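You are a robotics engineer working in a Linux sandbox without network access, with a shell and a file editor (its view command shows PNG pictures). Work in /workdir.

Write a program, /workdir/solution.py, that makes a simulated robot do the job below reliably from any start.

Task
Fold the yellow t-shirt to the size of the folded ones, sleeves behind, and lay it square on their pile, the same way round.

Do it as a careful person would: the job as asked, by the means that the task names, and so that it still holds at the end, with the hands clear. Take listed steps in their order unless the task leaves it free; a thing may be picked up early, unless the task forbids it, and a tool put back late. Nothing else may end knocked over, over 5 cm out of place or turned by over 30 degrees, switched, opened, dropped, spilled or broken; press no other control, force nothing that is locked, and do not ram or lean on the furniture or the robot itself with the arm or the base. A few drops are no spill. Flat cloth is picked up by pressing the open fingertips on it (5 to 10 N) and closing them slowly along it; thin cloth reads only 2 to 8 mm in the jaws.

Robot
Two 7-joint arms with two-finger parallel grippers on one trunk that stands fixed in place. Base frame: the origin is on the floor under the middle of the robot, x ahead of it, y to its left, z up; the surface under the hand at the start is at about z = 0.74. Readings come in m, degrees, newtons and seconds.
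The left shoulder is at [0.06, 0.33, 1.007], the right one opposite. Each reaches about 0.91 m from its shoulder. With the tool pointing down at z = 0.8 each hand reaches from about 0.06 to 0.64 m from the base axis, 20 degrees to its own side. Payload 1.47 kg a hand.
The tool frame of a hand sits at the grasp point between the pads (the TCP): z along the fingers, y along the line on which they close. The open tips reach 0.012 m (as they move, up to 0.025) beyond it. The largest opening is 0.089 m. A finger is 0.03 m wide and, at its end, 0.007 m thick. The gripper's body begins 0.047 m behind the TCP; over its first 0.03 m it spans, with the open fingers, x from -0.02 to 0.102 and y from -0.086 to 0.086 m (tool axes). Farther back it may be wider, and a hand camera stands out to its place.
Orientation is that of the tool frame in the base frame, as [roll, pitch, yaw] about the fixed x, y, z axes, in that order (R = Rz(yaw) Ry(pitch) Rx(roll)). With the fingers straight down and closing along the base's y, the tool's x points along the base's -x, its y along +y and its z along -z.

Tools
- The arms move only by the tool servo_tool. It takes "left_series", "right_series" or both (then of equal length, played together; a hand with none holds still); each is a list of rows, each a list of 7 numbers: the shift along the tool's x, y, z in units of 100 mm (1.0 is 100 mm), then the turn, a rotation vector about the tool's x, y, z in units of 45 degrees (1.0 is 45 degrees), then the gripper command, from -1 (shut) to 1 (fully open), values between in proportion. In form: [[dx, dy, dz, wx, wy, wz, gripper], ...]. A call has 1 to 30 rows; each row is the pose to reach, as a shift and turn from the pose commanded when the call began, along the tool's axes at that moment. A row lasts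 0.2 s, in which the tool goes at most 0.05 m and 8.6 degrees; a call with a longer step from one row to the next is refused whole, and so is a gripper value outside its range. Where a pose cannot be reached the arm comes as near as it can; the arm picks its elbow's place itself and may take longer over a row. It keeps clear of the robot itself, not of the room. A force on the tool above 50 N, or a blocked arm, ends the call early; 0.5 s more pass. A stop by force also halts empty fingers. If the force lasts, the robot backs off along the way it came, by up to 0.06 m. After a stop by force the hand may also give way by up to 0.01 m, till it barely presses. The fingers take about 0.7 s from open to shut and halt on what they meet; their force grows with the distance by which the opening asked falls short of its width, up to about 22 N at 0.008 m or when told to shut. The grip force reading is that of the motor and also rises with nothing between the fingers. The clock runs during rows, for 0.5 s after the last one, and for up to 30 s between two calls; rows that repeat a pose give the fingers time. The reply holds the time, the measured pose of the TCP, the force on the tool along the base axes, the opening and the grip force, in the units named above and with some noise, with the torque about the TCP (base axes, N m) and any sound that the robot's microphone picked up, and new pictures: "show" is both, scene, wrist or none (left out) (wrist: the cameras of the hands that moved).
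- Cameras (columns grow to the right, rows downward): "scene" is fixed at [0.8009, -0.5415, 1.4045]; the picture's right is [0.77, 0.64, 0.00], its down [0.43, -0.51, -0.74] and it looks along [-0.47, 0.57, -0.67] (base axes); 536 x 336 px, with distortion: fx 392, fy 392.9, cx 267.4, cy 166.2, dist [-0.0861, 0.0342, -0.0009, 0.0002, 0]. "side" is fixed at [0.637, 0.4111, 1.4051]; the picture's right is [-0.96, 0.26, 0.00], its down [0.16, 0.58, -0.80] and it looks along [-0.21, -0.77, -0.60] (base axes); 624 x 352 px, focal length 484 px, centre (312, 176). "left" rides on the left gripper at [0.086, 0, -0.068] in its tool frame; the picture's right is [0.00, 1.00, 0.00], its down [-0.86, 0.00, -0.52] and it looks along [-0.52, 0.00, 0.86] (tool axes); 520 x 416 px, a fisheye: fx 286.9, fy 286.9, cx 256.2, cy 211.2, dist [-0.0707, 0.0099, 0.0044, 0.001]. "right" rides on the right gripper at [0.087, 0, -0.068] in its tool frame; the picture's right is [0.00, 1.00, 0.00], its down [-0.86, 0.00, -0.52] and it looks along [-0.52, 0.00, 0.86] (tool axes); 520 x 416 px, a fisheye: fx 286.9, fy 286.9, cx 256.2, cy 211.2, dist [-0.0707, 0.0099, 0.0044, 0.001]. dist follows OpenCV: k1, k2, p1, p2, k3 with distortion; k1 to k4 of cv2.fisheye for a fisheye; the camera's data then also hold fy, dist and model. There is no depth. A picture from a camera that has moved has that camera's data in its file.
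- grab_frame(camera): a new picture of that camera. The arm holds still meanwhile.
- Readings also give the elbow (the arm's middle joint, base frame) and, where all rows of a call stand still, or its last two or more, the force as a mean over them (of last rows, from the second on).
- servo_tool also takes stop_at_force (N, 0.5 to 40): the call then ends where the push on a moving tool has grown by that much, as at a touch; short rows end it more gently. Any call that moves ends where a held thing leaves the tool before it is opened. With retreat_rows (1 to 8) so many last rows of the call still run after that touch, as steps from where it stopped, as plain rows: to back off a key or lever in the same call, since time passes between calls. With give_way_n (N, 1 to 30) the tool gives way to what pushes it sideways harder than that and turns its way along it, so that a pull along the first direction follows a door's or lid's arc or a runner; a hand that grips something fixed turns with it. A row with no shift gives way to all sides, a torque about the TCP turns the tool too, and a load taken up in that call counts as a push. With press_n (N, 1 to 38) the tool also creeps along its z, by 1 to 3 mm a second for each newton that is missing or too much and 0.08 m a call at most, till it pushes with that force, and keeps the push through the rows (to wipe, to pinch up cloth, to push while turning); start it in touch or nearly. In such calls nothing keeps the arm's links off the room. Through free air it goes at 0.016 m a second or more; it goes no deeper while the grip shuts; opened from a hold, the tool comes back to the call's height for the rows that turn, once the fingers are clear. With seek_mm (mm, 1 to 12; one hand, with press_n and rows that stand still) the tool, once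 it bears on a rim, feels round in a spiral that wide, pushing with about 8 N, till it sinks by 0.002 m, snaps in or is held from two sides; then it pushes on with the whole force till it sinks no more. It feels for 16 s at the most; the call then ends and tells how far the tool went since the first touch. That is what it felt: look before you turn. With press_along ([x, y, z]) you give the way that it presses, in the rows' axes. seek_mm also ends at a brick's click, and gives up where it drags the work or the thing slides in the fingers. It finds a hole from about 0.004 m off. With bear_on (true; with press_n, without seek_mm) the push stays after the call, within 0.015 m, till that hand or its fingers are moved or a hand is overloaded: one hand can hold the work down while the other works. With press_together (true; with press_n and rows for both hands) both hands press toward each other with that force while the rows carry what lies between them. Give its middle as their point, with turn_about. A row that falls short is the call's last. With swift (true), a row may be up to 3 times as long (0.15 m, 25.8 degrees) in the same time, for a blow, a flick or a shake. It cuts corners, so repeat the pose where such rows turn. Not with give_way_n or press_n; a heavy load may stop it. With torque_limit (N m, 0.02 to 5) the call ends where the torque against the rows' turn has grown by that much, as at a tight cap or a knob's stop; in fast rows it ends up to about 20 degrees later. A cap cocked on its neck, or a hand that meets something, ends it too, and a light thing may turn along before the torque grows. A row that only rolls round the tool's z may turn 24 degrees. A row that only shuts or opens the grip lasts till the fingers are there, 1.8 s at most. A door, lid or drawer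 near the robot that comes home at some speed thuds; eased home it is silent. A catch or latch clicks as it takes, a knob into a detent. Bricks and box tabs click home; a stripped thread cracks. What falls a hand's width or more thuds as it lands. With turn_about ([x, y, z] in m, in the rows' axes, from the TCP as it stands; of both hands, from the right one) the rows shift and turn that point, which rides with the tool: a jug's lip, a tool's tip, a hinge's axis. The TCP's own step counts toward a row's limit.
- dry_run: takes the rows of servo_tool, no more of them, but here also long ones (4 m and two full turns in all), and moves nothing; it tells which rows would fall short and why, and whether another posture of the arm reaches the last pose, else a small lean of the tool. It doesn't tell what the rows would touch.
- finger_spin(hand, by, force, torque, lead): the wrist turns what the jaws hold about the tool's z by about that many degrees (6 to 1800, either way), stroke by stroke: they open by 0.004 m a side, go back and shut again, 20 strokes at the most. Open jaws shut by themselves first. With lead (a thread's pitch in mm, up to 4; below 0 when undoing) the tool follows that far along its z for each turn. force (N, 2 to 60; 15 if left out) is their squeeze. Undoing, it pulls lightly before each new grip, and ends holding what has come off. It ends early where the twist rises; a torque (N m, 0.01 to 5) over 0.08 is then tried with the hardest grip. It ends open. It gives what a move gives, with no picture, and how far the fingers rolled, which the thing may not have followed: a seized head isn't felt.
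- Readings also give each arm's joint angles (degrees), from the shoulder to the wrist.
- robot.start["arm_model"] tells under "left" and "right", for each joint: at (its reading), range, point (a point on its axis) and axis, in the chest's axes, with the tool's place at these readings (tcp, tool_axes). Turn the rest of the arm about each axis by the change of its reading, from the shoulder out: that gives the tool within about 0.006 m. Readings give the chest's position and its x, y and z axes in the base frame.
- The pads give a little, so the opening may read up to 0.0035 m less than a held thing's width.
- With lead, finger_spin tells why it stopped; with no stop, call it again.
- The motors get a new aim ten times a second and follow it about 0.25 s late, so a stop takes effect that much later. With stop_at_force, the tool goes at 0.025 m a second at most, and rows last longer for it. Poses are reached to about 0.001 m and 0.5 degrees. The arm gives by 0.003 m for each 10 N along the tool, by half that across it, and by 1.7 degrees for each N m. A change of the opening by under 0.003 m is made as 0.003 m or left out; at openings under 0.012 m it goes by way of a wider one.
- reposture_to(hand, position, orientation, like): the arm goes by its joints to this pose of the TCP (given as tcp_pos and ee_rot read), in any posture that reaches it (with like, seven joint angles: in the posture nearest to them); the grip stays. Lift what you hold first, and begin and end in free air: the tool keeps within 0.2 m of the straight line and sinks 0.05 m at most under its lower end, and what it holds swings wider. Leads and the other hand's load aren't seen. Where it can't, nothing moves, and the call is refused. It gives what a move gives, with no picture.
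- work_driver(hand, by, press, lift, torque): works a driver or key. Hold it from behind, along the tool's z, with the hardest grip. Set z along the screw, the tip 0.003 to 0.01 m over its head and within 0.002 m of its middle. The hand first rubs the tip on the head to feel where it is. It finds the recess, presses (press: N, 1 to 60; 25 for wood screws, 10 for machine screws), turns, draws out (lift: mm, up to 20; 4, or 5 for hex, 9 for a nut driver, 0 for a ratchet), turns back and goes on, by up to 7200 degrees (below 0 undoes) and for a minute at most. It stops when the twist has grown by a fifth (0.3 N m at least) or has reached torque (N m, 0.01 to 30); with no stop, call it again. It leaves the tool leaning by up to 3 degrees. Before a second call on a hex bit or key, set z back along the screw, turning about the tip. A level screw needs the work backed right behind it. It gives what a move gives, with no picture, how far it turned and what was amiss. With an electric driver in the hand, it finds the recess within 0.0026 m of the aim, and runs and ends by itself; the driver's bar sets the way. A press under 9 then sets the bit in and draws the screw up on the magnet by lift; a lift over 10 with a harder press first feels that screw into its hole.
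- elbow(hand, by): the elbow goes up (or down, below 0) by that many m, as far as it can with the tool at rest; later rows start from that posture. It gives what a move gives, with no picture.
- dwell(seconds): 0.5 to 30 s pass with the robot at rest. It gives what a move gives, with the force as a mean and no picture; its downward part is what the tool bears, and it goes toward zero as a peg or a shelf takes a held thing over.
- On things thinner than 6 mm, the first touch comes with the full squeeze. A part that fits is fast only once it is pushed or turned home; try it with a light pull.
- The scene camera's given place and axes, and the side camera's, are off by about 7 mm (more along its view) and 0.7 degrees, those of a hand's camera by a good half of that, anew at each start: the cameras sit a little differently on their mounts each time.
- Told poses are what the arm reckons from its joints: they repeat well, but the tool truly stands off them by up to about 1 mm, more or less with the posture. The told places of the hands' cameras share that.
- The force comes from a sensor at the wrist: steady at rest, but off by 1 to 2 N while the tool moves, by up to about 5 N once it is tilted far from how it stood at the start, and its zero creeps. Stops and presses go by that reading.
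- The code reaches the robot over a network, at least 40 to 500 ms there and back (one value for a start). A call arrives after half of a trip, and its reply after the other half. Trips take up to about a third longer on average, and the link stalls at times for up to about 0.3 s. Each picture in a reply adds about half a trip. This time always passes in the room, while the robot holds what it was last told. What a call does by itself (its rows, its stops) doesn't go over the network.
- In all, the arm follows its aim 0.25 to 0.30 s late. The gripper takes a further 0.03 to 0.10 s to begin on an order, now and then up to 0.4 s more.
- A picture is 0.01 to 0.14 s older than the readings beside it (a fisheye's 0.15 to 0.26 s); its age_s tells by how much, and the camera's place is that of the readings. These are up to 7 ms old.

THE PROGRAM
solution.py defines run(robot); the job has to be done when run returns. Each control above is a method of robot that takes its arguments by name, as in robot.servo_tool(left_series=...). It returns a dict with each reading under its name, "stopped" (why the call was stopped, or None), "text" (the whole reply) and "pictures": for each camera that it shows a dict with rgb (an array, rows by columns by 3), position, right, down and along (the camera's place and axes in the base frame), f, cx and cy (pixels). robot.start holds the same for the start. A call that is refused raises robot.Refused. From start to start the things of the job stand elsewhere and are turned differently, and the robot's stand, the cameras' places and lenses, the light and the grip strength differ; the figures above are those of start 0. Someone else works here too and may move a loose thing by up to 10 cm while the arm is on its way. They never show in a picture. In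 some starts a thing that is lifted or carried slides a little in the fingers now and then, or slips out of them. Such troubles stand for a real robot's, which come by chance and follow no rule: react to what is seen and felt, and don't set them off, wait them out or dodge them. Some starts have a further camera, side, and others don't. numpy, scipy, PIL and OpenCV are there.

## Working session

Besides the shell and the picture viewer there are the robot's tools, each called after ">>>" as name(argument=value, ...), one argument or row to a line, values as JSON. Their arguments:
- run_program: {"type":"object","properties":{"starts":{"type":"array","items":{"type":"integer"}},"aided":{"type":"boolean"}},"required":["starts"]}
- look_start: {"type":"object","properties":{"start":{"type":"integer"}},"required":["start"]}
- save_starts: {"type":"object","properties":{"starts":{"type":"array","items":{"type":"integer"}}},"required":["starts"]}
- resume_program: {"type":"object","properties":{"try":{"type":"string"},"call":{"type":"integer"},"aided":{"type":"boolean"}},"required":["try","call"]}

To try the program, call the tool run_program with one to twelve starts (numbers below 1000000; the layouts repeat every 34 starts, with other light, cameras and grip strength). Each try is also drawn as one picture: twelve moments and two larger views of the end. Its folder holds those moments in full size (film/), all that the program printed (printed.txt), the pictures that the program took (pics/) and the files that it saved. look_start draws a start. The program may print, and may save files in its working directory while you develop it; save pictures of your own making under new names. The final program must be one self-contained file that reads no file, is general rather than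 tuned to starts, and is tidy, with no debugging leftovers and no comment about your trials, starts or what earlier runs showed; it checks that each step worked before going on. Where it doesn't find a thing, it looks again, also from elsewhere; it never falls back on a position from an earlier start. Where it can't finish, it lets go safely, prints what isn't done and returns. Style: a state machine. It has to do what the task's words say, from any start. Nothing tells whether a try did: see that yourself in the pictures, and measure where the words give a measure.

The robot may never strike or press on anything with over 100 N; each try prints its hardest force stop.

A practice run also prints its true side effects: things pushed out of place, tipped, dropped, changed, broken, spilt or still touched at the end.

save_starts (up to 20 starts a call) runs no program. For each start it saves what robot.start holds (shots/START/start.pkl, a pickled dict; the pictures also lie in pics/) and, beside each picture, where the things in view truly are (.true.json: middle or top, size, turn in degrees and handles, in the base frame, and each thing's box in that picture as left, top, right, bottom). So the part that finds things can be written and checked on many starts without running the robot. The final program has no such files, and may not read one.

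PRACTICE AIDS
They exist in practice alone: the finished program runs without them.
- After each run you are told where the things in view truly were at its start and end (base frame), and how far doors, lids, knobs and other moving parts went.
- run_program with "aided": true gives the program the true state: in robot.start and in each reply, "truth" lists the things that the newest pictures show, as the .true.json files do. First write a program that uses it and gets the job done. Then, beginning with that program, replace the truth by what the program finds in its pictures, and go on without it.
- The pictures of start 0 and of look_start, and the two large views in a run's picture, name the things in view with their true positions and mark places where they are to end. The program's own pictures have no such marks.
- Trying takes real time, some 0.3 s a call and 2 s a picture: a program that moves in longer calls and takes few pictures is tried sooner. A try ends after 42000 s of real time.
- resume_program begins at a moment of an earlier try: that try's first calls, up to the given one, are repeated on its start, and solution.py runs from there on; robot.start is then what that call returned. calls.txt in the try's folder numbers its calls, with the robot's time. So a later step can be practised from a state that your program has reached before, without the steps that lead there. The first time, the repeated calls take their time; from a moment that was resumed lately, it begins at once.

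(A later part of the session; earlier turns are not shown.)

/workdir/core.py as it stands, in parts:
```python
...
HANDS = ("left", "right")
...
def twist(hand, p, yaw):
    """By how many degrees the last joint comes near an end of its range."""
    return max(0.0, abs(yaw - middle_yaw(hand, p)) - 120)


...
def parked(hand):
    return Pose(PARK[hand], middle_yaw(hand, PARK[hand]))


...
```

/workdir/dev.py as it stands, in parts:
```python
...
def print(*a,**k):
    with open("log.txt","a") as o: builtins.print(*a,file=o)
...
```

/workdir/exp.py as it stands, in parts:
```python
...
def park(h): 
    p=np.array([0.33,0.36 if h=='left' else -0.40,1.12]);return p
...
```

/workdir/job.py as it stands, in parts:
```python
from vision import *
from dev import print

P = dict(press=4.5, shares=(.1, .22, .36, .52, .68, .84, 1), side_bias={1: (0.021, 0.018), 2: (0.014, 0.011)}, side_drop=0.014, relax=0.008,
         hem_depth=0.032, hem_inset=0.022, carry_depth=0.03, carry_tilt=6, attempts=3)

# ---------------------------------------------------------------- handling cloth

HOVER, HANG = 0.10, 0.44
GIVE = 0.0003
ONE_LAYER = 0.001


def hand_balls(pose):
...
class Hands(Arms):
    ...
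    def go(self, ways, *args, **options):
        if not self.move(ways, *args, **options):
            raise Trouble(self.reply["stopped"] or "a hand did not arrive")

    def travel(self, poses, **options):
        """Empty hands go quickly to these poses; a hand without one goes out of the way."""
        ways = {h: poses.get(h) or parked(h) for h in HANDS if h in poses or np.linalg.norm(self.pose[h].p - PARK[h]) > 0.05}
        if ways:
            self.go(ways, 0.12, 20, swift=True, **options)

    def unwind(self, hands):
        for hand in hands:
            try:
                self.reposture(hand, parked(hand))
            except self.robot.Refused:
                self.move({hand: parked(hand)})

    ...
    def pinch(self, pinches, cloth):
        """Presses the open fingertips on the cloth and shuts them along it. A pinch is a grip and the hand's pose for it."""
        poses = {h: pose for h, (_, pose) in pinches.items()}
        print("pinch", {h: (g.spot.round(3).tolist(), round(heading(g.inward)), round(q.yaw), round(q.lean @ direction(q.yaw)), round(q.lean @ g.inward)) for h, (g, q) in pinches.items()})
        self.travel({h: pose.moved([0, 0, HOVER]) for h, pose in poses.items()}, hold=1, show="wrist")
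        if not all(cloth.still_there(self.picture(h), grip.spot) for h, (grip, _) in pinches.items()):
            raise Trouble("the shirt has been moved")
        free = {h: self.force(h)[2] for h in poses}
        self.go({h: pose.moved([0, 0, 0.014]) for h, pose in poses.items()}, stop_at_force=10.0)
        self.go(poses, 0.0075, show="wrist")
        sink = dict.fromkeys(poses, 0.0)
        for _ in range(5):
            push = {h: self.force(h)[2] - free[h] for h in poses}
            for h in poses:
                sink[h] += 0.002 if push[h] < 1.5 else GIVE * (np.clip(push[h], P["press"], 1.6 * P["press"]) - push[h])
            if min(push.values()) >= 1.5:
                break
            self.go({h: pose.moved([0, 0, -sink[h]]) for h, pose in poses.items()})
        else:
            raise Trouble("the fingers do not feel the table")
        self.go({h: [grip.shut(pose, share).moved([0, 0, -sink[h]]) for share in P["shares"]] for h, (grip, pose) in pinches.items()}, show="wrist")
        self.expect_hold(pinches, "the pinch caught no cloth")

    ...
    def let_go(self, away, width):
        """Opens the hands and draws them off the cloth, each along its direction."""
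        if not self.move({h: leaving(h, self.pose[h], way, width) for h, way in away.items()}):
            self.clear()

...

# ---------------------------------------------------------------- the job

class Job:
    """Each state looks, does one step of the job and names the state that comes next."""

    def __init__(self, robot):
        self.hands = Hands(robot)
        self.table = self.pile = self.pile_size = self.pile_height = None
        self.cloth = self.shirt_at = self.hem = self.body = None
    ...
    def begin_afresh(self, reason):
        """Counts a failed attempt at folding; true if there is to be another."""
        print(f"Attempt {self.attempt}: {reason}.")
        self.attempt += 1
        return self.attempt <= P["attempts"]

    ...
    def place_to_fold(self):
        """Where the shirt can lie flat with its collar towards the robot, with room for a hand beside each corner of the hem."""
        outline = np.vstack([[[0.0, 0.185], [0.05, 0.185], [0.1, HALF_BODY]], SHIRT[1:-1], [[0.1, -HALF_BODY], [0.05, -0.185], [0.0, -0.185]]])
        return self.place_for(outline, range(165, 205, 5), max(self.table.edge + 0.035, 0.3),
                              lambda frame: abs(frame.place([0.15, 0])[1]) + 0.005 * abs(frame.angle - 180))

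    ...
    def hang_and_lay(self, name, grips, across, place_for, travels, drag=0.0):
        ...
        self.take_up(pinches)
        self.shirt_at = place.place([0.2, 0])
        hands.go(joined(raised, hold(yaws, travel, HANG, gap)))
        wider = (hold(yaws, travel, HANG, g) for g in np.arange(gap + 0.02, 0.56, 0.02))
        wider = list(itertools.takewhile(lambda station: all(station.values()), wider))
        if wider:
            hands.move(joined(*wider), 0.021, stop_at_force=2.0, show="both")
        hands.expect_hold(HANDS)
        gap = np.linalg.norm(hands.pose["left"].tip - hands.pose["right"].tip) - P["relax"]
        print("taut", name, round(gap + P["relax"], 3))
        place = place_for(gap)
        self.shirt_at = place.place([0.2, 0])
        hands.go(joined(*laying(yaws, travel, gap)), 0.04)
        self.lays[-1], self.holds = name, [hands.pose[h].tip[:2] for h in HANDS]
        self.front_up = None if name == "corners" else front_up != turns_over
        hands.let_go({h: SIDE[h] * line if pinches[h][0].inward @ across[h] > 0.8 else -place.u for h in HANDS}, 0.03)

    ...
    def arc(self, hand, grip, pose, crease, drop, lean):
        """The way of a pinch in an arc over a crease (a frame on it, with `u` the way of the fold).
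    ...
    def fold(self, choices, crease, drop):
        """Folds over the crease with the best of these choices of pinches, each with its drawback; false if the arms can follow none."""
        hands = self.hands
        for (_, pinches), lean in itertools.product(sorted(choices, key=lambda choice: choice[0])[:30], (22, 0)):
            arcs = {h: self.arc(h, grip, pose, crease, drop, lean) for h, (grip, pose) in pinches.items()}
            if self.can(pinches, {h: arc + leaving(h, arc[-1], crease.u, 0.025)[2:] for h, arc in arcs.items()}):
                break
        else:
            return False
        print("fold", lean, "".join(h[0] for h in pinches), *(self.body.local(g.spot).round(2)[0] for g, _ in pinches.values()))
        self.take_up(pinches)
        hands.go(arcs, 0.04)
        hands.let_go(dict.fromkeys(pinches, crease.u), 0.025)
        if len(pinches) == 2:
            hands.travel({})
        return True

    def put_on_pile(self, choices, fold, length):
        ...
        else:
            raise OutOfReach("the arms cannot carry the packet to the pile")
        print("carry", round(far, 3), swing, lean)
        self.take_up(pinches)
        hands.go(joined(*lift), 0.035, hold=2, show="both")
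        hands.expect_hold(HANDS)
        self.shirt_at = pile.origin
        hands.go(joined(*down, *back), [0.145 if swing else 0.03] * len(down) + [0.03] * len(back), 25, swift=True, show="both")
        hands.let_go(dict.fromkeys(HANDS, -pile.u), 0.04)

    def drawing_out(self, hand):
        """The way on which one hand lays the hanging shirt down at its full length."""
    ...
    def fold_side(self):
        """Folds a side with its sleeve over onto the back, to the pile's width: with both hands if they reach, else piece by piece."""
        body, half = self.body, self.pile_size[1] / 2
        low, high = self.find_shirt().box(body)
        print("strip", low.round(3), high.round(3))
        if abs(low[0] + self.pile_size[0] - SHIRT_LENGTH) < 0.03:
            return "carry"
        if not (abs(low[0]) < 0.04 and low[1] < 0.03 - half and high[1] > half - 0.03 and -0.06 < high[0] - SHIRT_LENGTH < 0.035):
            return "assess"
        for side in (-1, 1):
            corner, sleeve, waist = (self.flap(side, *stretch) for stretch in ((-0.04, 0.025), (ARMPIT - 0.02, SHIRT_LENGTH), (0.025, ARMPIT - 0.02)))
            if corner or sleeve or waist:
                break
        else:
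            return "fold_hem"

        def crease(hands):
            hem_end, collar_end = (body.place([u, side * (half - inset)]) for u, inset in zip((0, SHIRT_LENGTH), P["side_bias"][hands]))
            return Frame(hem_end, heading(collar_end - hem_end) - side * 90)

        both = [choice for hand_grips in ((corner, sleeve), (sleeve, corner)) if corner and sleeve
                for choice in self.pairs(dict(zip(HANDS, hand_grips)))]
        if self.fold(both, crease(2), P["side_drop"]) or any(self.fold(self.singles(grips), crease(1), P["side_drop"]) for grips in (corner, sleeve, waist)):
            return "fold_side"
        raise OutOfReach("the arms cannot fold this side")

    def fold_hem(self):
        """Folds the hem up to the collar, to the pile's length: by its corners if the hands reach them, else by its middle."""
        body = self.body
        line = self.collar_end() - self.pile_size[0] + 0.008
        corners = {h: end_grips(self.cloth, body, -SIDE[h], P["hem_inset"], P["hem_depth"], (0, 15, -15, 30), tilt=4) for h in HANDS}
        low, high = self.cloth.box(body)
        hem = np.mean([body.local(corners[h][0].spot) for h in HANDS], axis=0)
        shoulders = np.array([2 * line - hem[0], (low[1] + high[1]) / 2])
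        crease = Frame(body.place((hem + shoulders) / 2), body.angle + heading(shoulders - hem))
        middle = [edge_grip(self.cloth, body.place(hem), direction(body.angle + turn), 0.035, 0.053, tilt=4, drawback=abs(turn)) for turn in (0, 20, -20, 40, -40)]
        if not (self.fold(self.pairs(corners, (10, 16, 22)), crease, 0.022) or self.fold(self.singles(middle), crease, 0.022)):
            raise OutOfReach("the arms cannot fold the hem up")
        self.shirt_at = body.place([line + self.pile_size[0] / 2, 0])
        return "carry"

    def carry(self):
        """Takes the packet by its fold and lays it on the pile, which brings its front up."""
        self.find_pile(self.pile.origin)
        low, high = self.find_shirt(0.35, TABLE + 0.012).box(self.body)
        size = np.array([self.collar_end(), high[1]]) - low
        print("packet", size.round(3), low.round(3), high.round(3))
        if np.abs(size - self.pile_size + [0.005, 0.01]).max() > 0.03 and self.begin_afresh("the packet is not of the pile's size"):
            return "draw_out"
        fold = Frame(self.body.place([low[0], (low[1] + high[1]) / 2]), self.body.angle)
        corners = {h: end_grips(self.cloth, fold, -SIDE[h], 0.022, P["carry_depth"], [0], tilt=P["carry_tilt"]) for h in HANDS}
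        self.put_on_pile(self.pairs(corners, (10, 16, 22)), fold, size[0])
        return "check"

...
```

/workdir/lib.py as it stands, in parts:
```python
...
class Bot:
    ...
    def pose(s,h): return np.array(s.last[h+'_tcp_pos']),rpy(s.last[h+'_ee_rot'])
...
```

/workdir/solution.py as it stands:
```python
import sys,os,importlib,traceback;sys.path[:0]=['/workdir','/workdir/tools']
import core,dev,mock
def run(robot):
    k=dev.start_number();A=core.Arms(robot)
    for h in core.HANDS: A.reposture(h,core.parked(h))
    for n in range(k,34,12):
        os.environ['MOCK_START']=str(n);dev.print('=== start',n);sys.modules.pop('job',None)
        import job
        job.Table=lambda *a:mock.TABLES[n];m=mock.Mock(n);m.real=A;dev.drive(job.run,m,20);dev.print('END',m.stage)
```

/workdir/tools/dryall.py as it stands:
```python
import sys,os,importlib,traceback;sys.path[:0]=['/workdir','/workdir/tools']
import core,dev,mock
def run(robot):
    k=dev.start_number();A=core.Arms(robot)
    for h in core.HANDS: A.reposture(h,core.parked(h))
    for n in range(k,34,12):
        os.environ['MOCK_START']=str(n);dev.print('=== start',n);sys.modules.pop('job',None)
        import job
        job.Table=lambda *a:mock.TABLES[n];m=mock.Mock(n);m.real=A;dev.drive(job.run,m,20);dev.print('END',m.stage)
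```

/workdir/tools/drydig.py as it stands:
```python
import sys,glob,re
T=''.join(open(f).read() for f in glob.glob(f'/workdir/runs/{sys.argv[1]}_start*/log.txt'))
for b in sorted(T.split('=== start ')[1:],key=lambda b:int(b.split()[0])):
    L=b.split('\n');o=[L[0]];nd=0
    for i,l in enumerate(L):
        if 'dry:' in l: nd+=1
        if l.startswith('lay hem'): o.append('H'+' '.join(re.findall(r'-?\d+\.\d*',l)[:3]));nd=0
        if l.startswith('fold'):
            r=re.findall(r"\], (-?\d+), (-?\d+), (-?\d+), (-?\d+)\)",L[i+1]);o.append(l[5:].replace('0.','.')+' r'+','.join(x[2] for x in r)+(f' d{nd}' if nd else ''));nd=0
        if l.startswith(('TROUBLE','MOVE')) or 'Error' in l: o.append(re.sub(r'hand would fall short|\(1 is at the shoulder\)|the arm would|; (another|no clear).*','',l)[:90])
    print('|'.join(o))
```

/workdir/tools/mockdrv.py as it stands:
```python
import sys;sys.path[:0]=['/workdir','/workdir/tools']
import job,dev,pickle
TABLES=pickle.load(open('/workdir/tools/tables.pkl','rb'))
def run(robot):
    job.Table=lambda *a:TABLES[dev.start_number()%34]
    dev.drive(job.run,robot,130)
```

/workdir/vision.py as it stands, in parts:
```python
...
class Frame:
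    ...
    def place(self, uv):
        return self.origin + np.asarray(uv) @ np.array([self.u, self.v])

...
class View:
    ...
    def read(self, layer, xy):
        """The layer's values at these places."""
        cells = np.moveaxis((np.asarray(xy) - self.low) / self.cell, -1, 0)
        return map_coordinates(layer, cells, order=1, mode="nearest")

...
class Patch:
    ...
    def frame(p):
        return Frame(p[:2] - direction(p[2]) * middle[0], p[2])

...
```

```bash
cd /workdir; python3 tools/drydig.py 020 | cut -c1-260 | head -120
```

```text
0|H0.74 -0.122 200.0|22 lr .02 .31 r0,0 d16|22 r .04 r-8|22 r .31 r0|22 lr .03 .03 r-22,14
1|H0.67 -0.17 180.0|22 lr .02 .31 r-4,0 d32|22 lr .31 .02 r-18,0|22 lr .03 .03 r22,10
2|H0.726 -0.152 200.0|22 lr .02 .31 r0,0 d12|MOVE right : row 6 (row 6: joint 7 at its end ; short by 0.001 m and 14.0 degrees|MOVE right : row 2, 3 (row 2: joint 7 at its end ; short by 0.012 m and 12.0 degrees|TROUBLE fold_side: a hand did not arrive|22 r .0
3|H0.696 -0.04 180.0|22 lr .02 .31 r0,0 d14|22 lr .31 .07 r0,0 d30|22 lr .03 .03 r18,12
4|H0.716 -0.149 195.0|22 lr .02 .31 r-2,0 d20|MOVE right : row 6 (row 6: joint 7 at its end ; short by 0.002 m and 14.0 degrees|MOVE right : row 2, 3 (row 2: joint 7 at its end ; short by 0.012 m and 12.0 degrees|22 r .02 r-6|22 r .31 r0|22 lr .03 .03 r-22,16
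5|H0.692 -0.13 180.0|22 lr .02 .31 r-4,0 d28|22 lr .3 .02 r-18,0 d8|22 lr .03 .03 r22,10
6|H0.74 -0.033 185.0|22 lr .02 .31 r-4,0 d16|22 lr .31 .04 r14,-2 d58|MOVE left : row 3 (row 3:  meet the other arm; short by 0.007 m and 0.0 degrees|22 lr .03 .03 r22,22
7|H0.676 -0.16 180.0|22 lr .02 .31 r-4,0 d28|22 lr .31 .02 r-18,0 d2|22 lr .03 .03 r22,10
8|H0.653 -0.2 180.0|22 lr .31 .02 r0,0 d30|22 lr .31 .02 r-24,0|22 lr .03 .03 r-24,10
9|TROUBLE lay_by_sleeves: the arms cannot take the shirt up by these corners|H0.74 -0.033 185.0|22 lr .02 .31 r-4,0 d16|22 lr .31 .04 r14,-2 d58|MOVE left : row 3 (row 3:  meet the other arm; short by 0.004 m and 0.0 degrees|22 lr .03 .03 r22,22
10|H0.676 -0.16 180.0|22 lr .02 .31 r-4,0 d32|22 lr .31 .02 r-16,0 d2|22 lr .03 .03 r22,10
11|H0.696 0. 180.0|22 lr .02 .31 r0,0 d10|22 lr .31 .07 r0,0 d30|22 lr .03 .03 r16,16
12|H0.733 -0.063 185.0|22 lr .02 .31 r-4,0 d16|22 lr .31 .02 r14,-4 d52|MOVE left : row 3 (row 3:  meet the other arm; short by 0.006 m and 0.0 degrees|22 lr .03 .03 r22,22
13|H0.727 -0.05 180.0|22 lr .04 .31 r0,0 d18|MOVE right : row 2, 3 (row 2:  meet the other arm; short by 0.011 m and 1.0 degrees|MOVE right : row 3 (row 3:  meet the other arm; short by 0.038 m and 1.0 degrees|22 r .02 r0 d60|22 r .31 r0|22 lr .03 .03 r22,16
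14|TROUBLE lay_by_sleeves: the arms cannot take the shirt up by these corners|H0.696 -0.08 180.0|22 lr .02 .31 r-2,0 d16|22 lr .31 .04 r-10,0 d14|22 lr .03 .03 r20,10|MOVE right : row 2 (row 2:  meet the other arm; short by 0.045 m and 4.0 degrees
15|H0.697 -0.073 185.0|22 lr .02 .31 r0,0 d18|22 lr .3 .05 r-12,0 d14|22 lr .03 .03 r20,14
16|H0.691 -0.176 190.0|22 lr .02 .31 r-2,0 d14|MOVE right : row 6 (row 6: joint 7 at its end ; short by 0.002 m and 18.0 degrees|MOVE right : row 2, 3 (row 2: joint 2, 7 at its end ; short by 0.016 m and 15.0 degrees|22 lr .31 .02 r-40,0|22 lr .03 .03 r-22,10
17|H0.696 0.024 190.0|22 lr .02 .31 r0,0 d14|22 r .02 r-4 d60|22 r .31 r0|22 lr .03 .02 r10,18
18|H0.697 0.007 185.0|22 lr .02 .31 r0,0 d14|22 r .02 r0 d60|22 r .31 r0|22 lr .03 .03 r14,16
19|TROUBLE lay_by_sleeves: the arms cannot take the shirt up by these corners|H0.741 -0.033 185.0|22 lr .02 .31 r-4,0 d16|22 r .05 r-2 d60|22 r .31 r0|22 lr .03 .03 r22,22
20|H0.687 -0.14 180.0|22 lr .02 .31 r-4,0 d28|22 lr .3 .02 r-20,0 d8|22 lr .03 .03 r22,10
21|H0.696 0.02 180.0|22 lr .05 .31 r0,0 d20|22 lr .31 .04 r0,0 d20|22 lr .03 .03 r14,18
22|H0.692 -0.13 180.0|22 lr .02 .31 r-4,0 d24|22 lr .31 .02 r-12,0 d14|22 lr .03 .03 r22,10
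23|H0.7 -0.009 195.0|22 lr .02 .31 r0,0 d14|22 r .02 r-6 d60|22 r .31 r0|22 lr .03 .03 r10,20
24|H0.74 -0.089 195.0|22 lr .02 .31 r-2,0 d10|MOVE right : row 7 (row 7: joint 7 at its end ; short by 0.003 m and 23.0 degrees|MOVE right : row 2, 3, 4 (row 2: joint 7 at its end ; short by 0.022 m and 21.0 degrees|22 r .04 r-6 d24|22 r .31 r0|22 lr .03 .03 r
25|H0.741 0. 180.0|22 l .02 r-6 d60|22 l .31 r0|22 r .02 r-6 d60|22 r .31 r0|22 lr .03 .03 r20,22
26|H0.692 -0.212 200.0|22 lr .02 .31 r0,0 d18|MOVE right : row 2 (row 2: joint 2, 7 at its end ; short by 0.003 m and 2.0 degrees|TROUBLE fold_side: a hand did not arrive|22 r .02 r-4|22 r .31 r0|22 lr .03 .03 r-22,10
27|H0.739 -0.112 200.0|22 lr .02 .31 r0,0 d16|MOVE right : row 7 (row 7: joint 7 at its end ; short by 0.002 m and 24.0 degrees|MOVE right : row 2, 3, 4 (row 2: joint 7 at its end ; short by 0.02 m and 22.0 degrees|TROUBLE fold_side: a hand did not arrive|22 r
28|H0.682 -0.15 180.0|22 lr .02 .31 r-4,0 d32|22 lr .31 .02 r-16,0 d6|22 lr .03 .03 r22,10
29|H0.688 -0.199 195.0|22 lr .02 .31 r-2,0 d22|MOVE right : row 6 (row 6: joint 2, 7 at its end ; short by 0.0 m and 5.0 degrees|MOVE right : row 2 (row 2: joint 2, 7 at its end ; short by 0.004 m and 4.0 degrees|TROUBLE fold_side: a hand did not arrive|22 r .
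30|H0.673 -0.242 200.0|22 lr .02 .31 r0,0 d20|TROUBLE fold_side: a hand did not arrive|22 r .04 r0|22 r .31 r0|0 lr .03 .03 r-22,10 d1
31|H0.653 -0.2 180.0|22 lr .31 .02 r0,0 d30|22 lr .31 .02 r-24,0|22 lr .03 .03 r-24,10
32|H0.703 0.05 180.0|22 lr .07 .31 r0,0 d28|22 lr .31 .04 r0,0 d20|22 lr .03 .03 r14,18
33|H0.742 0.01 180.0|22 l .02 r-6 d60|22 l .31 r0|22 r .02 r-6 d60|22 r .31 r0|22 lr .03 .02 r22,22
```

```bash
cd /workdir; python3 - <<'E'
import glob,re
T=''.join(open(f).read() for f in glob.glob('/workdir/runs/020_start*/log.txt'))
B={int(b.split()[0]):b for b in T.split('=== start ')[1:]}
for n in (2,24,1,8,17,13,6):
    L=B[n].split('\n')
    i=[k for k,l in enumerate(L) if l.startswith('STATE fold_side')][0]
    print('-----',n)
    cnt={}
    for l in L[i:]:
        if 'dry:' in l:
            key=re.sub(r'#\d+ |\d+\.\d+','',l)[:110];cnt[key]=cnt.get(key,0)+1
        elif l.startswith(('fold','pinch','MOVE')):
            for k,v in cnt.items(): print('   ',v,k)
            cnt={}
            print(l[:200])
        if l.startswith('STATE fold_hem'): break
E
```

```text
----- 2
    6 dry: left hand would fall short: row 3, 4, 5, 6, 7, 8, 9, 10, 11, 12, 13, 14 (row 3: joint 7 at its end (1 is 
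    4 dry: left hand would fall short: row 6, 7, 8, 9, 10, 11, 12, 13, 14 (row 6: joint 7 at its end (1 is at the sh
    2 dry: right hand would fall short: row 3, 4, 5, 6 (row 3: joint 7 at its end (1 is at the shoulder); short by  
fold 22 lr 0.02 0.31
pinch {'left': ([0.713, -0.012], -70, 200, 0, 3), 'right': ([0.423, -0.065], -95, -5, 0, 3)}
MOVE right hand would fall short: row 6 (row 6: joint 7 at its end (1 is at the shoulder); short by 0.001 m and 14.0 degrees; another posture of the arm reaches the last pose)
MOVE right hand would fall short: row 2, 3 (row 2: joint 7 at its end (1 is at the shoulder); short by 0.012 m and 12.0 degrees; another posture of the arm reaches the last pose)
fold 22 r 0.02
pinch {'right': ([0.805, -0.267], 110, -160, -10, 3)}
fold 22 r 0.31
pinch {'right': ([0.553, -0.41], 110, -160, 0, 3)}
----- 24
    2 dry: right hand would fall short: row 3, 4, 5 (row 3: joint 7 at its end (1 is at the shoulder); short by  m a
    2 dry: right hand would fall short: row 3, 4, 5, 6 (row 3: joint 7 at its end (1 is at the shoulder); short by  
    4 dry: left hand would fall short: row 4, 5, 6, 7, 8, 9, 10, 11, 12, 13, 14, 15 (row 4: joint 7 at its end (1 is
    2 dry: right hand would fall short: row 3, 4, 5, 6, 7 (row 3: joint 7 at its end (1 is at the shoulder); short b
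fold 22 lr 0.02 0.31
pinch {'left': ([0.739, 0.051], -75, 195, -2, 3), 'right': ([0.448, 0.024], -75, 15, 0, 3)}
MOVE right hand would fall short: row 7 (row 7: joint 7 at its end (1 is at the shoulder); short by 0.003 m and 23.0 degrees; another posture of the arm reaches the last pose)
MOVE right hand would fall short: row 2, 3, 4 (row 2: joint 7 at its end (1 is at the shoulder); short by 0.022 m and 21.0 degrees; another posture of the arm reaches the last pose)
    3 dry: left hand would fall short: row 5 (row 5: the arm would meet the other arm; short by  m and  degrees; ano
    1 dry: left hand would fall short: row 5, 8, 9, 10 (row 5: the arm would meet the other arm; short by  m and  de
    6 dry: left hand would fall short: row 4 (row 4: the arm would meet the other arm; short by  m and  degrees; ano
    2 dry: left hand would fall short: row 4, 5 (row 4: the arm would meet the other arm; short by  m and  degrees; 
    2 dry: left hand would fall short: row 8, 9 (row 8: the arm would meet the other arm; short by  m and  degrees; 
    2 dry: left hand would fall short: row 7, 8, 9, 10, 14, 15 (row 7: the arm would meet the other arm; short by  m
    1 dry: left hand would fall short: row 4, 7, 8, 9, 10 (row 4: the arm would meet the other arm; short by  m and 
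    1 dry: left hand would fall short: row 4, 7, 8, 9, 10, 11, 12, 14, 15 (row 4: the arm would meet the other arm; 
    1 dry: left hand would fall short: row 8, 9, 10 (row 8: the arm would meet the other arm; short by  m and  degre
    1 dry: left hand would fall short: row 8, 9, 10, 11, 12, 14, 15 (row 8: the arm would meet the other arm; short 
    1 dry: left hand would fall short: row 4, 8, 9, 10 (row 4: the arm would meet the other arm; short by  m and  de
    1 dry: left hand would fall short: row 4, 8, 9, 10, 11 (row 4: the arm would meet the other arm; short by  m and
    1 dry: left hand would fall short: row 4, 5, 8, 9, 10 (row 4: the arm would meet the other arm; short by  m and 
    1 dry: left hand would fall short: row 4, 5, 8, 9, 10, 11, 12, 14, 15 (row 4: the arm would meet the other arm; 
fold 22 r 0.04
pinch {'right': ([0.785, -0.217], 105, -165, -6, 3)}
fold 22 r 0.31
pinch {'right': ([0.544, -0.331], 105, -165, 0, 3)}
----- 1
    6 dry: right hand would fall short: row 3, 4, 5 (row 3: joint 7 at its end (1 is at the shoulder); short by  m a
    6 dry: right hand would fall short: row 3, 4, 5, 6, 7 (row 3: joint 7 at its end (1 is at the shoulder); short b
    3 dry: left hand would fall short: row 3, 4, 5, 6, 7, 8, 9, 10, 11, 12, 13, 14 (row 3: joint 7 at its end (1 is 
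    3 dry: left hand would fall short: row 3, 4, 5, 6, 7, 8, 9, 10, 11, 13, 14 (row 3: joint 7 at its end (1 is at t
    3 dry: left hand would fall short: row 7, 8, 9, 10, 11, 12, 13, 14, 15 (row 7: joint 7 at its end (1 is at the s
    3 dry: left hand would fall short: row 8, 9, 10, 11, 12, 13, 14, 15 (row 8: joint 7 at its end (1 is at the shou
    4 dry: right hand would fall short: row 6, 7, 8 (row 6: joint 7 at its end (1 is at the shoulder); short by  m a
    2 dry: left hand would fall short: row 6, 7, 8, 9, 10 (row 6: joint 7 at its end (1 is at the shoulder); short b
    2 dry: left hand would fall short: row 6, 7, 8, 9 (row 6: joint 7 at its end (1 is at the shoulder); short by  m
fold 22 lr 0.02 0.31
pinch {'left': ([0.706, -0.034], -90, 180, -4, 3), 'right': ([0.42, 0.015], -90, -180, 0, 3)}
fold 22 lr 0.31 0.02
pinch {'left': ([0.411, -0.368], 40, 130, -18, 3), 'right': ([0.706, -0.306], 90, -180, 0, 3)}
----- 8
    6 dry: left hand would fall short: row 3, 4, 5, 6, 7, 8, 9, 10, 11, 12, 13, 14 (row 3: the arm would meet the ro
    6 dry: left hand would fall short: row 6, 7, 8, 9, 10, 11, 12, 13, 14, 15 (row 6: joint 7 at its end (1 is at th
    3 dry: right hand would fall short: row 3, 4, 5, 6, 7 (row 3: joint 7 at its end (1 is at the shoulder); short b
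    3 dry: right hand would fall short: row 3, 4, 5, 6 (row 3: joint 7 at its end (1 is at the shoulder); short by  
    6 dry: right hand would fall short: row 4 (row 4: joint 7 at its end (1 is at the shoulder); short by  m and  de
    1 dry: left hand would fall short: row 6, 7, 8, 9, 10, 11 (row 6: joint 7 at its end (1 is at the shoulder); sho
    1 dry: left hand would fall short: row 6, 7, 8, 9 (row 6: joint 7 at its end (1 is at the shoulder); short by  m
    4 dry: right hand would fall short: row 6, 7 (row 6: joint 7 at its end (1 is at the shoulder); short by  m and 
fold 22 lr 0.31 0.02
pinch {'left': ([0.402, -0.015], -90, 180, 0, 3), 'right': ([0.689, -0.064], -90, -180, 0, 3)}
fold 22 lr 0.31 0.02
pinch {'left': ([0.394, -0.397], 40, 130, -24, 3), 'right': ([0.689, -0.335], 90, -180, 0, 3)}
----- 17
    6 dry: right hand would fall short: row 3, 4, 5, 6, 7 (row 3: joint 7 at its end (1 is at the shoulder); short b
    6 dry: right hand would fall short: row 3, 4, 5, 6, 7, 8 (row 3: joint 7 at its end (1 is at the shoulder); shor
    2 dry: right hand would fall short: row 5, 6, 7, 8 (row 5: joint 7 at its end (1 is at the shoulder); short by  
fold 22 lr 0.02 0.31
pinch {'left': ([0.707, 0.164], -80, 190, 0, 3), 'right': ([0.417, 0.162], -80, -170, 0, 3)}
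    3 dry: left hand would fall short: row 4, 5, 6, 7, 8, 9, 10, 11 (row 4: the arm would meet the other arm; short 
    9 dry: left hand would fall short: row 4, 5, 6, 7, 8, 9, 10, 11, 12, 13, 14, 15 (row 4: the arm would meet the o
    6 dry: left hand would fall short: row 3, 4, 5, 6, 7, 8, 9 (row 3: joint 7 at its end (1 is at the shoulder); sh
    4 dry: left hand would fall short: row 3, 7, 8, 9 (row 3: the arm would meet the other arm; short by  m and  deg
    2 dry: left hand would fall short: row 3, 4, 5, 7, 8, 9 (row 3: the arm would meet the other arm; short by  m an
    18 dry: left hand would fall short: row 3 (row 3: the arm would meet the other arm; short by  m and  degrees; ano
    4 dry: left hand would fall short: row 3, 4 (row 3: the arm would meet the other arm; short by  m and  degrees; 
    2 dry: left hand would fall short: row 3, 4, 5 (row 3: the arm would meet the other arm; short by  m and  degree
    4 dry: left hand would fall short: row 4, 5, 6 (row 4: the arm would meet the other arm; short by  m and  degree
    3 dry: left hand would fall short: row 4, 8, 9, 10, 11 (row 4: the arm would meet the other arm; short by  m and
    3 dry: left hand would fall short: row 4, 7, 8, 9, 10, 11 (row 4: the arm would meet the other arm; short by  m 
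    2 dry: left hand would fall short: row 4 (row 4: the arm would meet the other arm; short by  m and  degrees; ano
fold 22 r 0.02
pinch {'right': ([0.754, -0.103], 100, -170, -4, 3)}
fold 22 r 0.31
pinch {'right': ([0.481, -0.199], 100, -170, 0, 3)}
----- 13
    2 dry: left hand would fall short: row 7 (row 7: the arm would meet the other arm; short by  m and  degrees; ano
    5 dry: right hand would fall short: row 3, 4, 5, 6, 7, 8 (row 3: joint 7 at its end (1 is at the shoulder); shor
    1 dry: left hand would fall short: row 3, 7 (row 3: the arm would meet the other arm; short by  m and  degrees; 
    1 dry: left hand would fall short: row 3 (row 3: the arm would meet the other arm; short by  m and  degrees; ano
    3 dry: left hand would fall short: row 7, 8 (row 7: the arm would meet the other arm; short by  m and  degrees; 
    3 dry: left hand would fall short: row 7, 8, 9, 10, 11, 12, 13, 14 (row 7: joint 1 at its end (1 is at the shoul
    2 dry: right hand would fall short: row 6, 7, 8 (row 6: joint 7 at its end (1 is at the shoulder); short by  m a
    1 dry: left hand would fall short: row 6, 7, 8, 9, 10, 11, 12, 13, 14 (row 6: joint 1 at its end (1 is at the sh
fold 22 lr 0.04 0.31
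pinch {'left': ([0.738, 0.086], -90, 180, 0, 3), 'right': ([0.476, 0.135], -90, -180, 0, 3)}
MOVE right hand would fall short: row 2, 3 (row 2: the arm would meet the other arm; short by 0.011 m and 1.0 degrees; another posture of the arm reaches the last pose)
MOVE right hand would fall short: row 3 (row 3: the arm would meet the other arm; short by 0.038 m and 1.0 degrees; another posture of the arm reaches the last pose)
    10 dry: left hand would fall short: row 4, 5, 6, 7, 8, 9, 10 (row 4: joint 7 at its end (1 is at the shoulder); s
    4 dry: left hand would fall short: row 4, 5, 6, 7, 8, 9, 10, 11, 12, 13, 14 (row 4: joint 7 at its end (1 is at 
    20 dry: left hand would fall short: row 4 (row 4: the arm would meet the other arm; short by  m and  degrees; ano
    6 dry: left hand would fall short: row 4, 5, 6, 7, 8, 9, 10, 11, 12, 13, 14, 15 (row 4: the arm would meet the o
    3 dry: left hand would fall short: row 7, 8, 9, 10 (row 7: joint 7 at its end (1 is at the shoulder); short by  
    3 dry: left hand would fall short: row 7, 8, 9, 10 (row 7: the arm would meet the other arm; short by  m and  de
    3 dry: left hand would fall short: row 4, 5, 6 (row 4: the arm would meet the other arm; short by  m and  degree
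    1 dry: left hand would fall short: row 4, 5, 6, 8 (row 4: the arm would meet the other arm; short by  m and  deg
    6 dry: left hand would fall short: row 4, 8, 9, 10, 11, 12 (row 4: the arm would meet the other arm; short by  m
    1 dry: left hand would fall short: row 4, 6, 7 (row 4: the arm would meet the other arm; short by  m and  degree
    1 dry: left hand would fall short: row 4, 6, 7, 8 (row 4: the arm would meet the other arm; short by  m and  deg
    2 dry: left hand would fall short: row 4, 5 (row 4: the arm would meet the other arm; short by  m and  degrees; 
fold 22 r 0.02
pinch {'right': ([0.763, -0.185], 90, -180, 0, 3)}
fold 22 r 0.31
pinch {'right': ([0.475, -0.234], 90, -180, 0, 3)}
----- 6
    6 dry: right hand would fall short: row 3, 4, 5, 6, 7, 8 (row 3: joint 7 at its end (1 is at the shoulder); shor
    6 dry: right hand would fall short: row 3, 4, 5, 6, 7 (row 3: joint 7 at its end (1 is at the shoulder); short b
    4 dry: right hand would fall short: row 6, 7, 8 (row 6: joint 7 at its end (1 is at the shoulder); short by  m a
fold 22 lr 0.02 0.31
pinch {'left': ([0.764, 0.104], -85, 185, -4, 3), 'right': ([0.474, 0.128], -85, -175, 0, 3)}
    2 dry: left hand would fall short: row 4, 5, 6, 7, 8, 9, 10, 11 (row 4: the arm would meet the other arm; short 
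    8 dry: left hand would fall short: row 4, 5, 6, 7, 8, 9, 10, 11, 12, 13, 14, 15 (row 4: the arm would meet the o
    3 dry: left hand would fall short: row 4, 5, 6, 7, 8, 9, 10, 11 (row 4: joint 7 at its end (1 is at the shoulder
    4 dry: left hand would fall short: row 4, 5, 6, 7, 8, 9, 10, 11, 12, 13, 14, 15 (row 4: joint 7 at its end (1 is
    8 dry: left hand would fall short: row 4 (row 4: the arm would meet the other arm; short by  m and  degrees; ano
    2 dry: left hand would fall short: row 4, 5 (row 4: the arm would meet the other arm; short by  m and  degrees; 
    11 dry: left hand would fall short: row 4, 5, 6 (row 4: the arm would meet the other arm; short by  m and  degree
    6 dry: left hand would fall short: row 4, 5, 6, 7, 8, 9, 10 (row 4: joint 7 at its end (1 is at the shoulder); s
    1 dry: left hand would fall short: row 4, 5, 6, 8 (row 4: the arm would meet the other arm; short by  m and  deg
    6 dry: left hand would fall short: row 8, 9, 10 (row 8: the arm would meet the other arm; short by  m and  degre
    4 dry: left hand would fall short: row 4, 8, 9, 10, 11 (row 4: the arm would meet the other arm; short by  m and
    1 dry: left hand would fall short: row 4, 5, 6, 8, 9, 10, 11 (row 4: the arm would meet the other arm; short by 
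    1 dry: left hand would fall short: row 4, 5, 8, 9, 10, 11 (row 4: the arm would meet the other arm; short by  m 
    1 dry: left hand would fall short: row 4, 5, 6, 7, 8, 9, 10, 11, 14 (row 4: joint 7 at its end (1 is at the shou
fold 22 lr 0.31 0.04
pinch {'left': ([0.502, -0.243], 145, 235, 14, -3), 'right': ([0.763, -0.166], 95, -175, -2, 3)}
MOVE left hand would fall short: row 3 (row 3: the arm would meet the other arm; short by 0.007 m and 0.0 degrees; another posture of the arm reaches the last pose)
```

```bash
cd /workdir; cp job.py old/job_020.py; python3 - <<'E'
import re
s=open('job.py').read()
def rep(a,b,n=1):
    global s
    assert s.count(a)==n,(a,s.count(a))
    s=s.replace(a,b)
rep('''from dev import print

P = dict(press=4.5, shares=(.1, .22, .36, .52, .68, .84, 1), side_bias={1: (0.021, 0.018), 2: (0.014, 0.011)}, side_drop=0.014, relax=0.008,
         hem_depth=0.032, hem_inset=0.022, carry_depth=0.03, carry_tilt=6, attempts=3)
''','''from dev import print as log
''')
s=re.sub(r'\bprint\(','log(',s)
rep('log(f"Attempt {self.attempt}: {reason}.")','log("ATTEMPT", self.attempt, reason)\n        print(f"Attempt {self.attempt}: {reason}.")')
rep('''        log(f"The shirt is not folded on the pile: {reason}.")''','''        log("UNFINISHED", reason)
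        print(f"The shirt is not folded on the pile: {reason}.")''')
rep('''HOVER, HANG = 0.10, 0.44
GIVE = 0.0003
ONE_LAYER = 0.001
''','''HOVER, HANG = 0.10, 0.44
PRESS, GIVE = 4.5, 0.0003
SHUTTING = (0.1, 0.22, 0.36, 0.52, 0.68, 0.84, 1.0)
ONE_LAYER = 0.001
''')
rep('np.clip(push[h], P["press"], 1.6 * P["press"])','np.clip(push[h], PRESS, 1.6 * PRESS)')
rep('P["shares"]','SHUTTING')
rep('P["attempts"]','ATTEMPTS')
rep(' - P["relax"]',' - 0.008'); rep('round(gap + P["relax"], 3)','round(gap + 0.008, 3)')
rep('P["side_bias"][hands]','CREASE_INSETS[hands]')
rep('P["side_drop"]','0.014',2)
rep('P["hem_inset"], P["hem_depth"]','0.022, 0.032')
rep('P["carry_depth"], [0], tilt=P["carry_tilt"]','0.03, [0], tilt=6')
rep('''# ---------------------------------------------------------------- the job

''','''# ---------------------------------------------------------------- the job

ATTEMPTS = 3
# How far inside the pile's width a side is creased at the hem and at the collar, when folded by one hand and by two.
CREASE_INSETS = {1: (0.021, 0.018), 2: (0.014, 0.011)}


''')
rep('''    def unwind(self, hands):''','''    def park(self):
        """Takes the hands out of the way, the one nearer to the robot first."""
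        for hand in sorted(HANDS, key=lambda h: self.pose[h].p[0]):
            self.go({hand: parked(hand)}, 0.12, 20, swift=True)

    def unwind(self, hands):''')
rep('''        if len(pinches) == 2:
            hands.travel({})
''','''        if len(pinches) == 2:
            hands.park()
''')
rep('''        hands.let_go(dict.fromkeys(HANDS, -pile.u), 0.04)
''','''        hands.let_go(dict.fromkeys(HANDS, -pile.u), 0.04)
        hands.park()
''')
rep('''        hands = self.hands
        for (_, pinches), lean in itertools.product(sorted(choices, key=lambda choice: choice[0])[:30], (22, 0)):
            arcs = {h: self.arc(h, grip, pose, crease, drop, lean) for h, (grip, pose) in pinches.items()}
            if self.can''','''        hands, options = self.hands, []
        for (drawback, pinches), lean in itertools.product(choices, (22, 0)):
            arcs = {h: self.arc(h, grip, pose, crease, drop, lean) for h, (grip, pose) in pinches.items()}
            twists = [twist(h, pose.p, pose.yaw) if pose else np.inf for h, arc in arcs.items() for pose in arc]
            if max(twists) < 45:
                options.append((drawback + max(twists) + 2 * (22 - lean), pinches, arcs))
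        for _, pinches, arcs in sorted(options, key=lambda option: option[0]):
            if self.can''')
rep('''log("fold", lean, ''','''log("fold", round(-arcs[list(arcs)[0]][-1].lean @ crease.u), ''')
rep('abs(frame.place([0.15, 0])[1]) + 0.005','abs(frame.place([0.15, 0])[1] + 0.12) + 0.005')
rep('''with room for a hand beside each corner of the hem."""''','''with room for a hand beside each corner of the hem.
        A little to the right, the arms pass each other best when they fold a side together."""''')
open('job.py','w').write(s)
E
grep -n "P\[" job.py; MOCK_FILE=/workdir/tools/mockdrv.py timeout 550 python3 tools/mock.py 0 1 2 13 17 25 30 | tr '\n' ';'; grep -E "^(===|fold|lay hem|TROUBLE|Trace|.*Error)" /tmp/mock/log.txt | cut -c1-100
```

```text
0 placed 169;1 placed 183;2 placed 169;13 placed 179;17 placed 180;25 placed 181;30 placed 171;=== start 0
lay hem [ 0.74  -0.122] 200.0 0.435 {'left': 265, 'right': -250}
fold 1 lr 0.31 0.02
fold 22 r 0.05
fold 22 r 0.31
fold 22 lr 0.03 0.03
=== start 1
lay hem [ 0.67 -0.17] 180.0 0.435 {'left': 90, 'right': -270}
fold 20 lr 0.31 0.02
fold 22 lr 0.31 0.02
fold 22 lr 0.03 0.03
=== start 2
lay hem [ 0.726 -0.152] 200.0 0.435 {'left': 110, 'right': -250}
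fold -3 lr 0.31 0.02
fold 22 r 0.02
fold 22 r 0.31
fold 22 lr 0.03 0.03
=== start 13
lay hem [ 0.716 -0.103] 185.0 0.435 {'left': 95, 'right': -265}
fold 5 lr 0.02 0.31
fold 22 lr 0.31 0.02
fold 22 lr 0.03 0.03
=== start 17
lay hem [0.696 0.014] 190.0 0.435 {'left': 100, 'right': -260}
fold 13 lr 0.02 0.31
fold 22 lr 0.31 0.02
fold 22 lr 0.03 0.03
=== start 25
lay hem [ 0.741 -0.033] 185.0 0.435 {'left': 95, 'right': -265}
fold 9 lr 0.02 0.31
fold 22 lr 0.3 0.02
fold 22 lr 0.03 0.03
=== start 30
lay hem [ 0.673 -0.242] 200.0 0.435 {'left': 110, 'right': -250}
fold -13 lr 0.31 0.02
fold 22 r 0.04
fold 22 r 0.31
fold 22 lr 0.03 0.03
```

```bash
cd /workdir; sed -i 's|log("fold", round(-arcs\[list(arcs)\[0\]\]\[-1\].lean @ crease.u), |log("fold", "/".join(str(round(-arc[-1].lean @ crease.u)) for arc in arcs.values()), |' job.py; grep -n 'log("fold"' job.py; cp tools/dryall.py solution.py
```

```text
477:        log("fold", "/".join(str(round(-arc[-1].lean @ crease.u)) for arc in arcs.values()), "".join(h[0] for h in pinches), *(self.body.local(g.spot).round(2)[0] for g, _ in pinches.values()))
```

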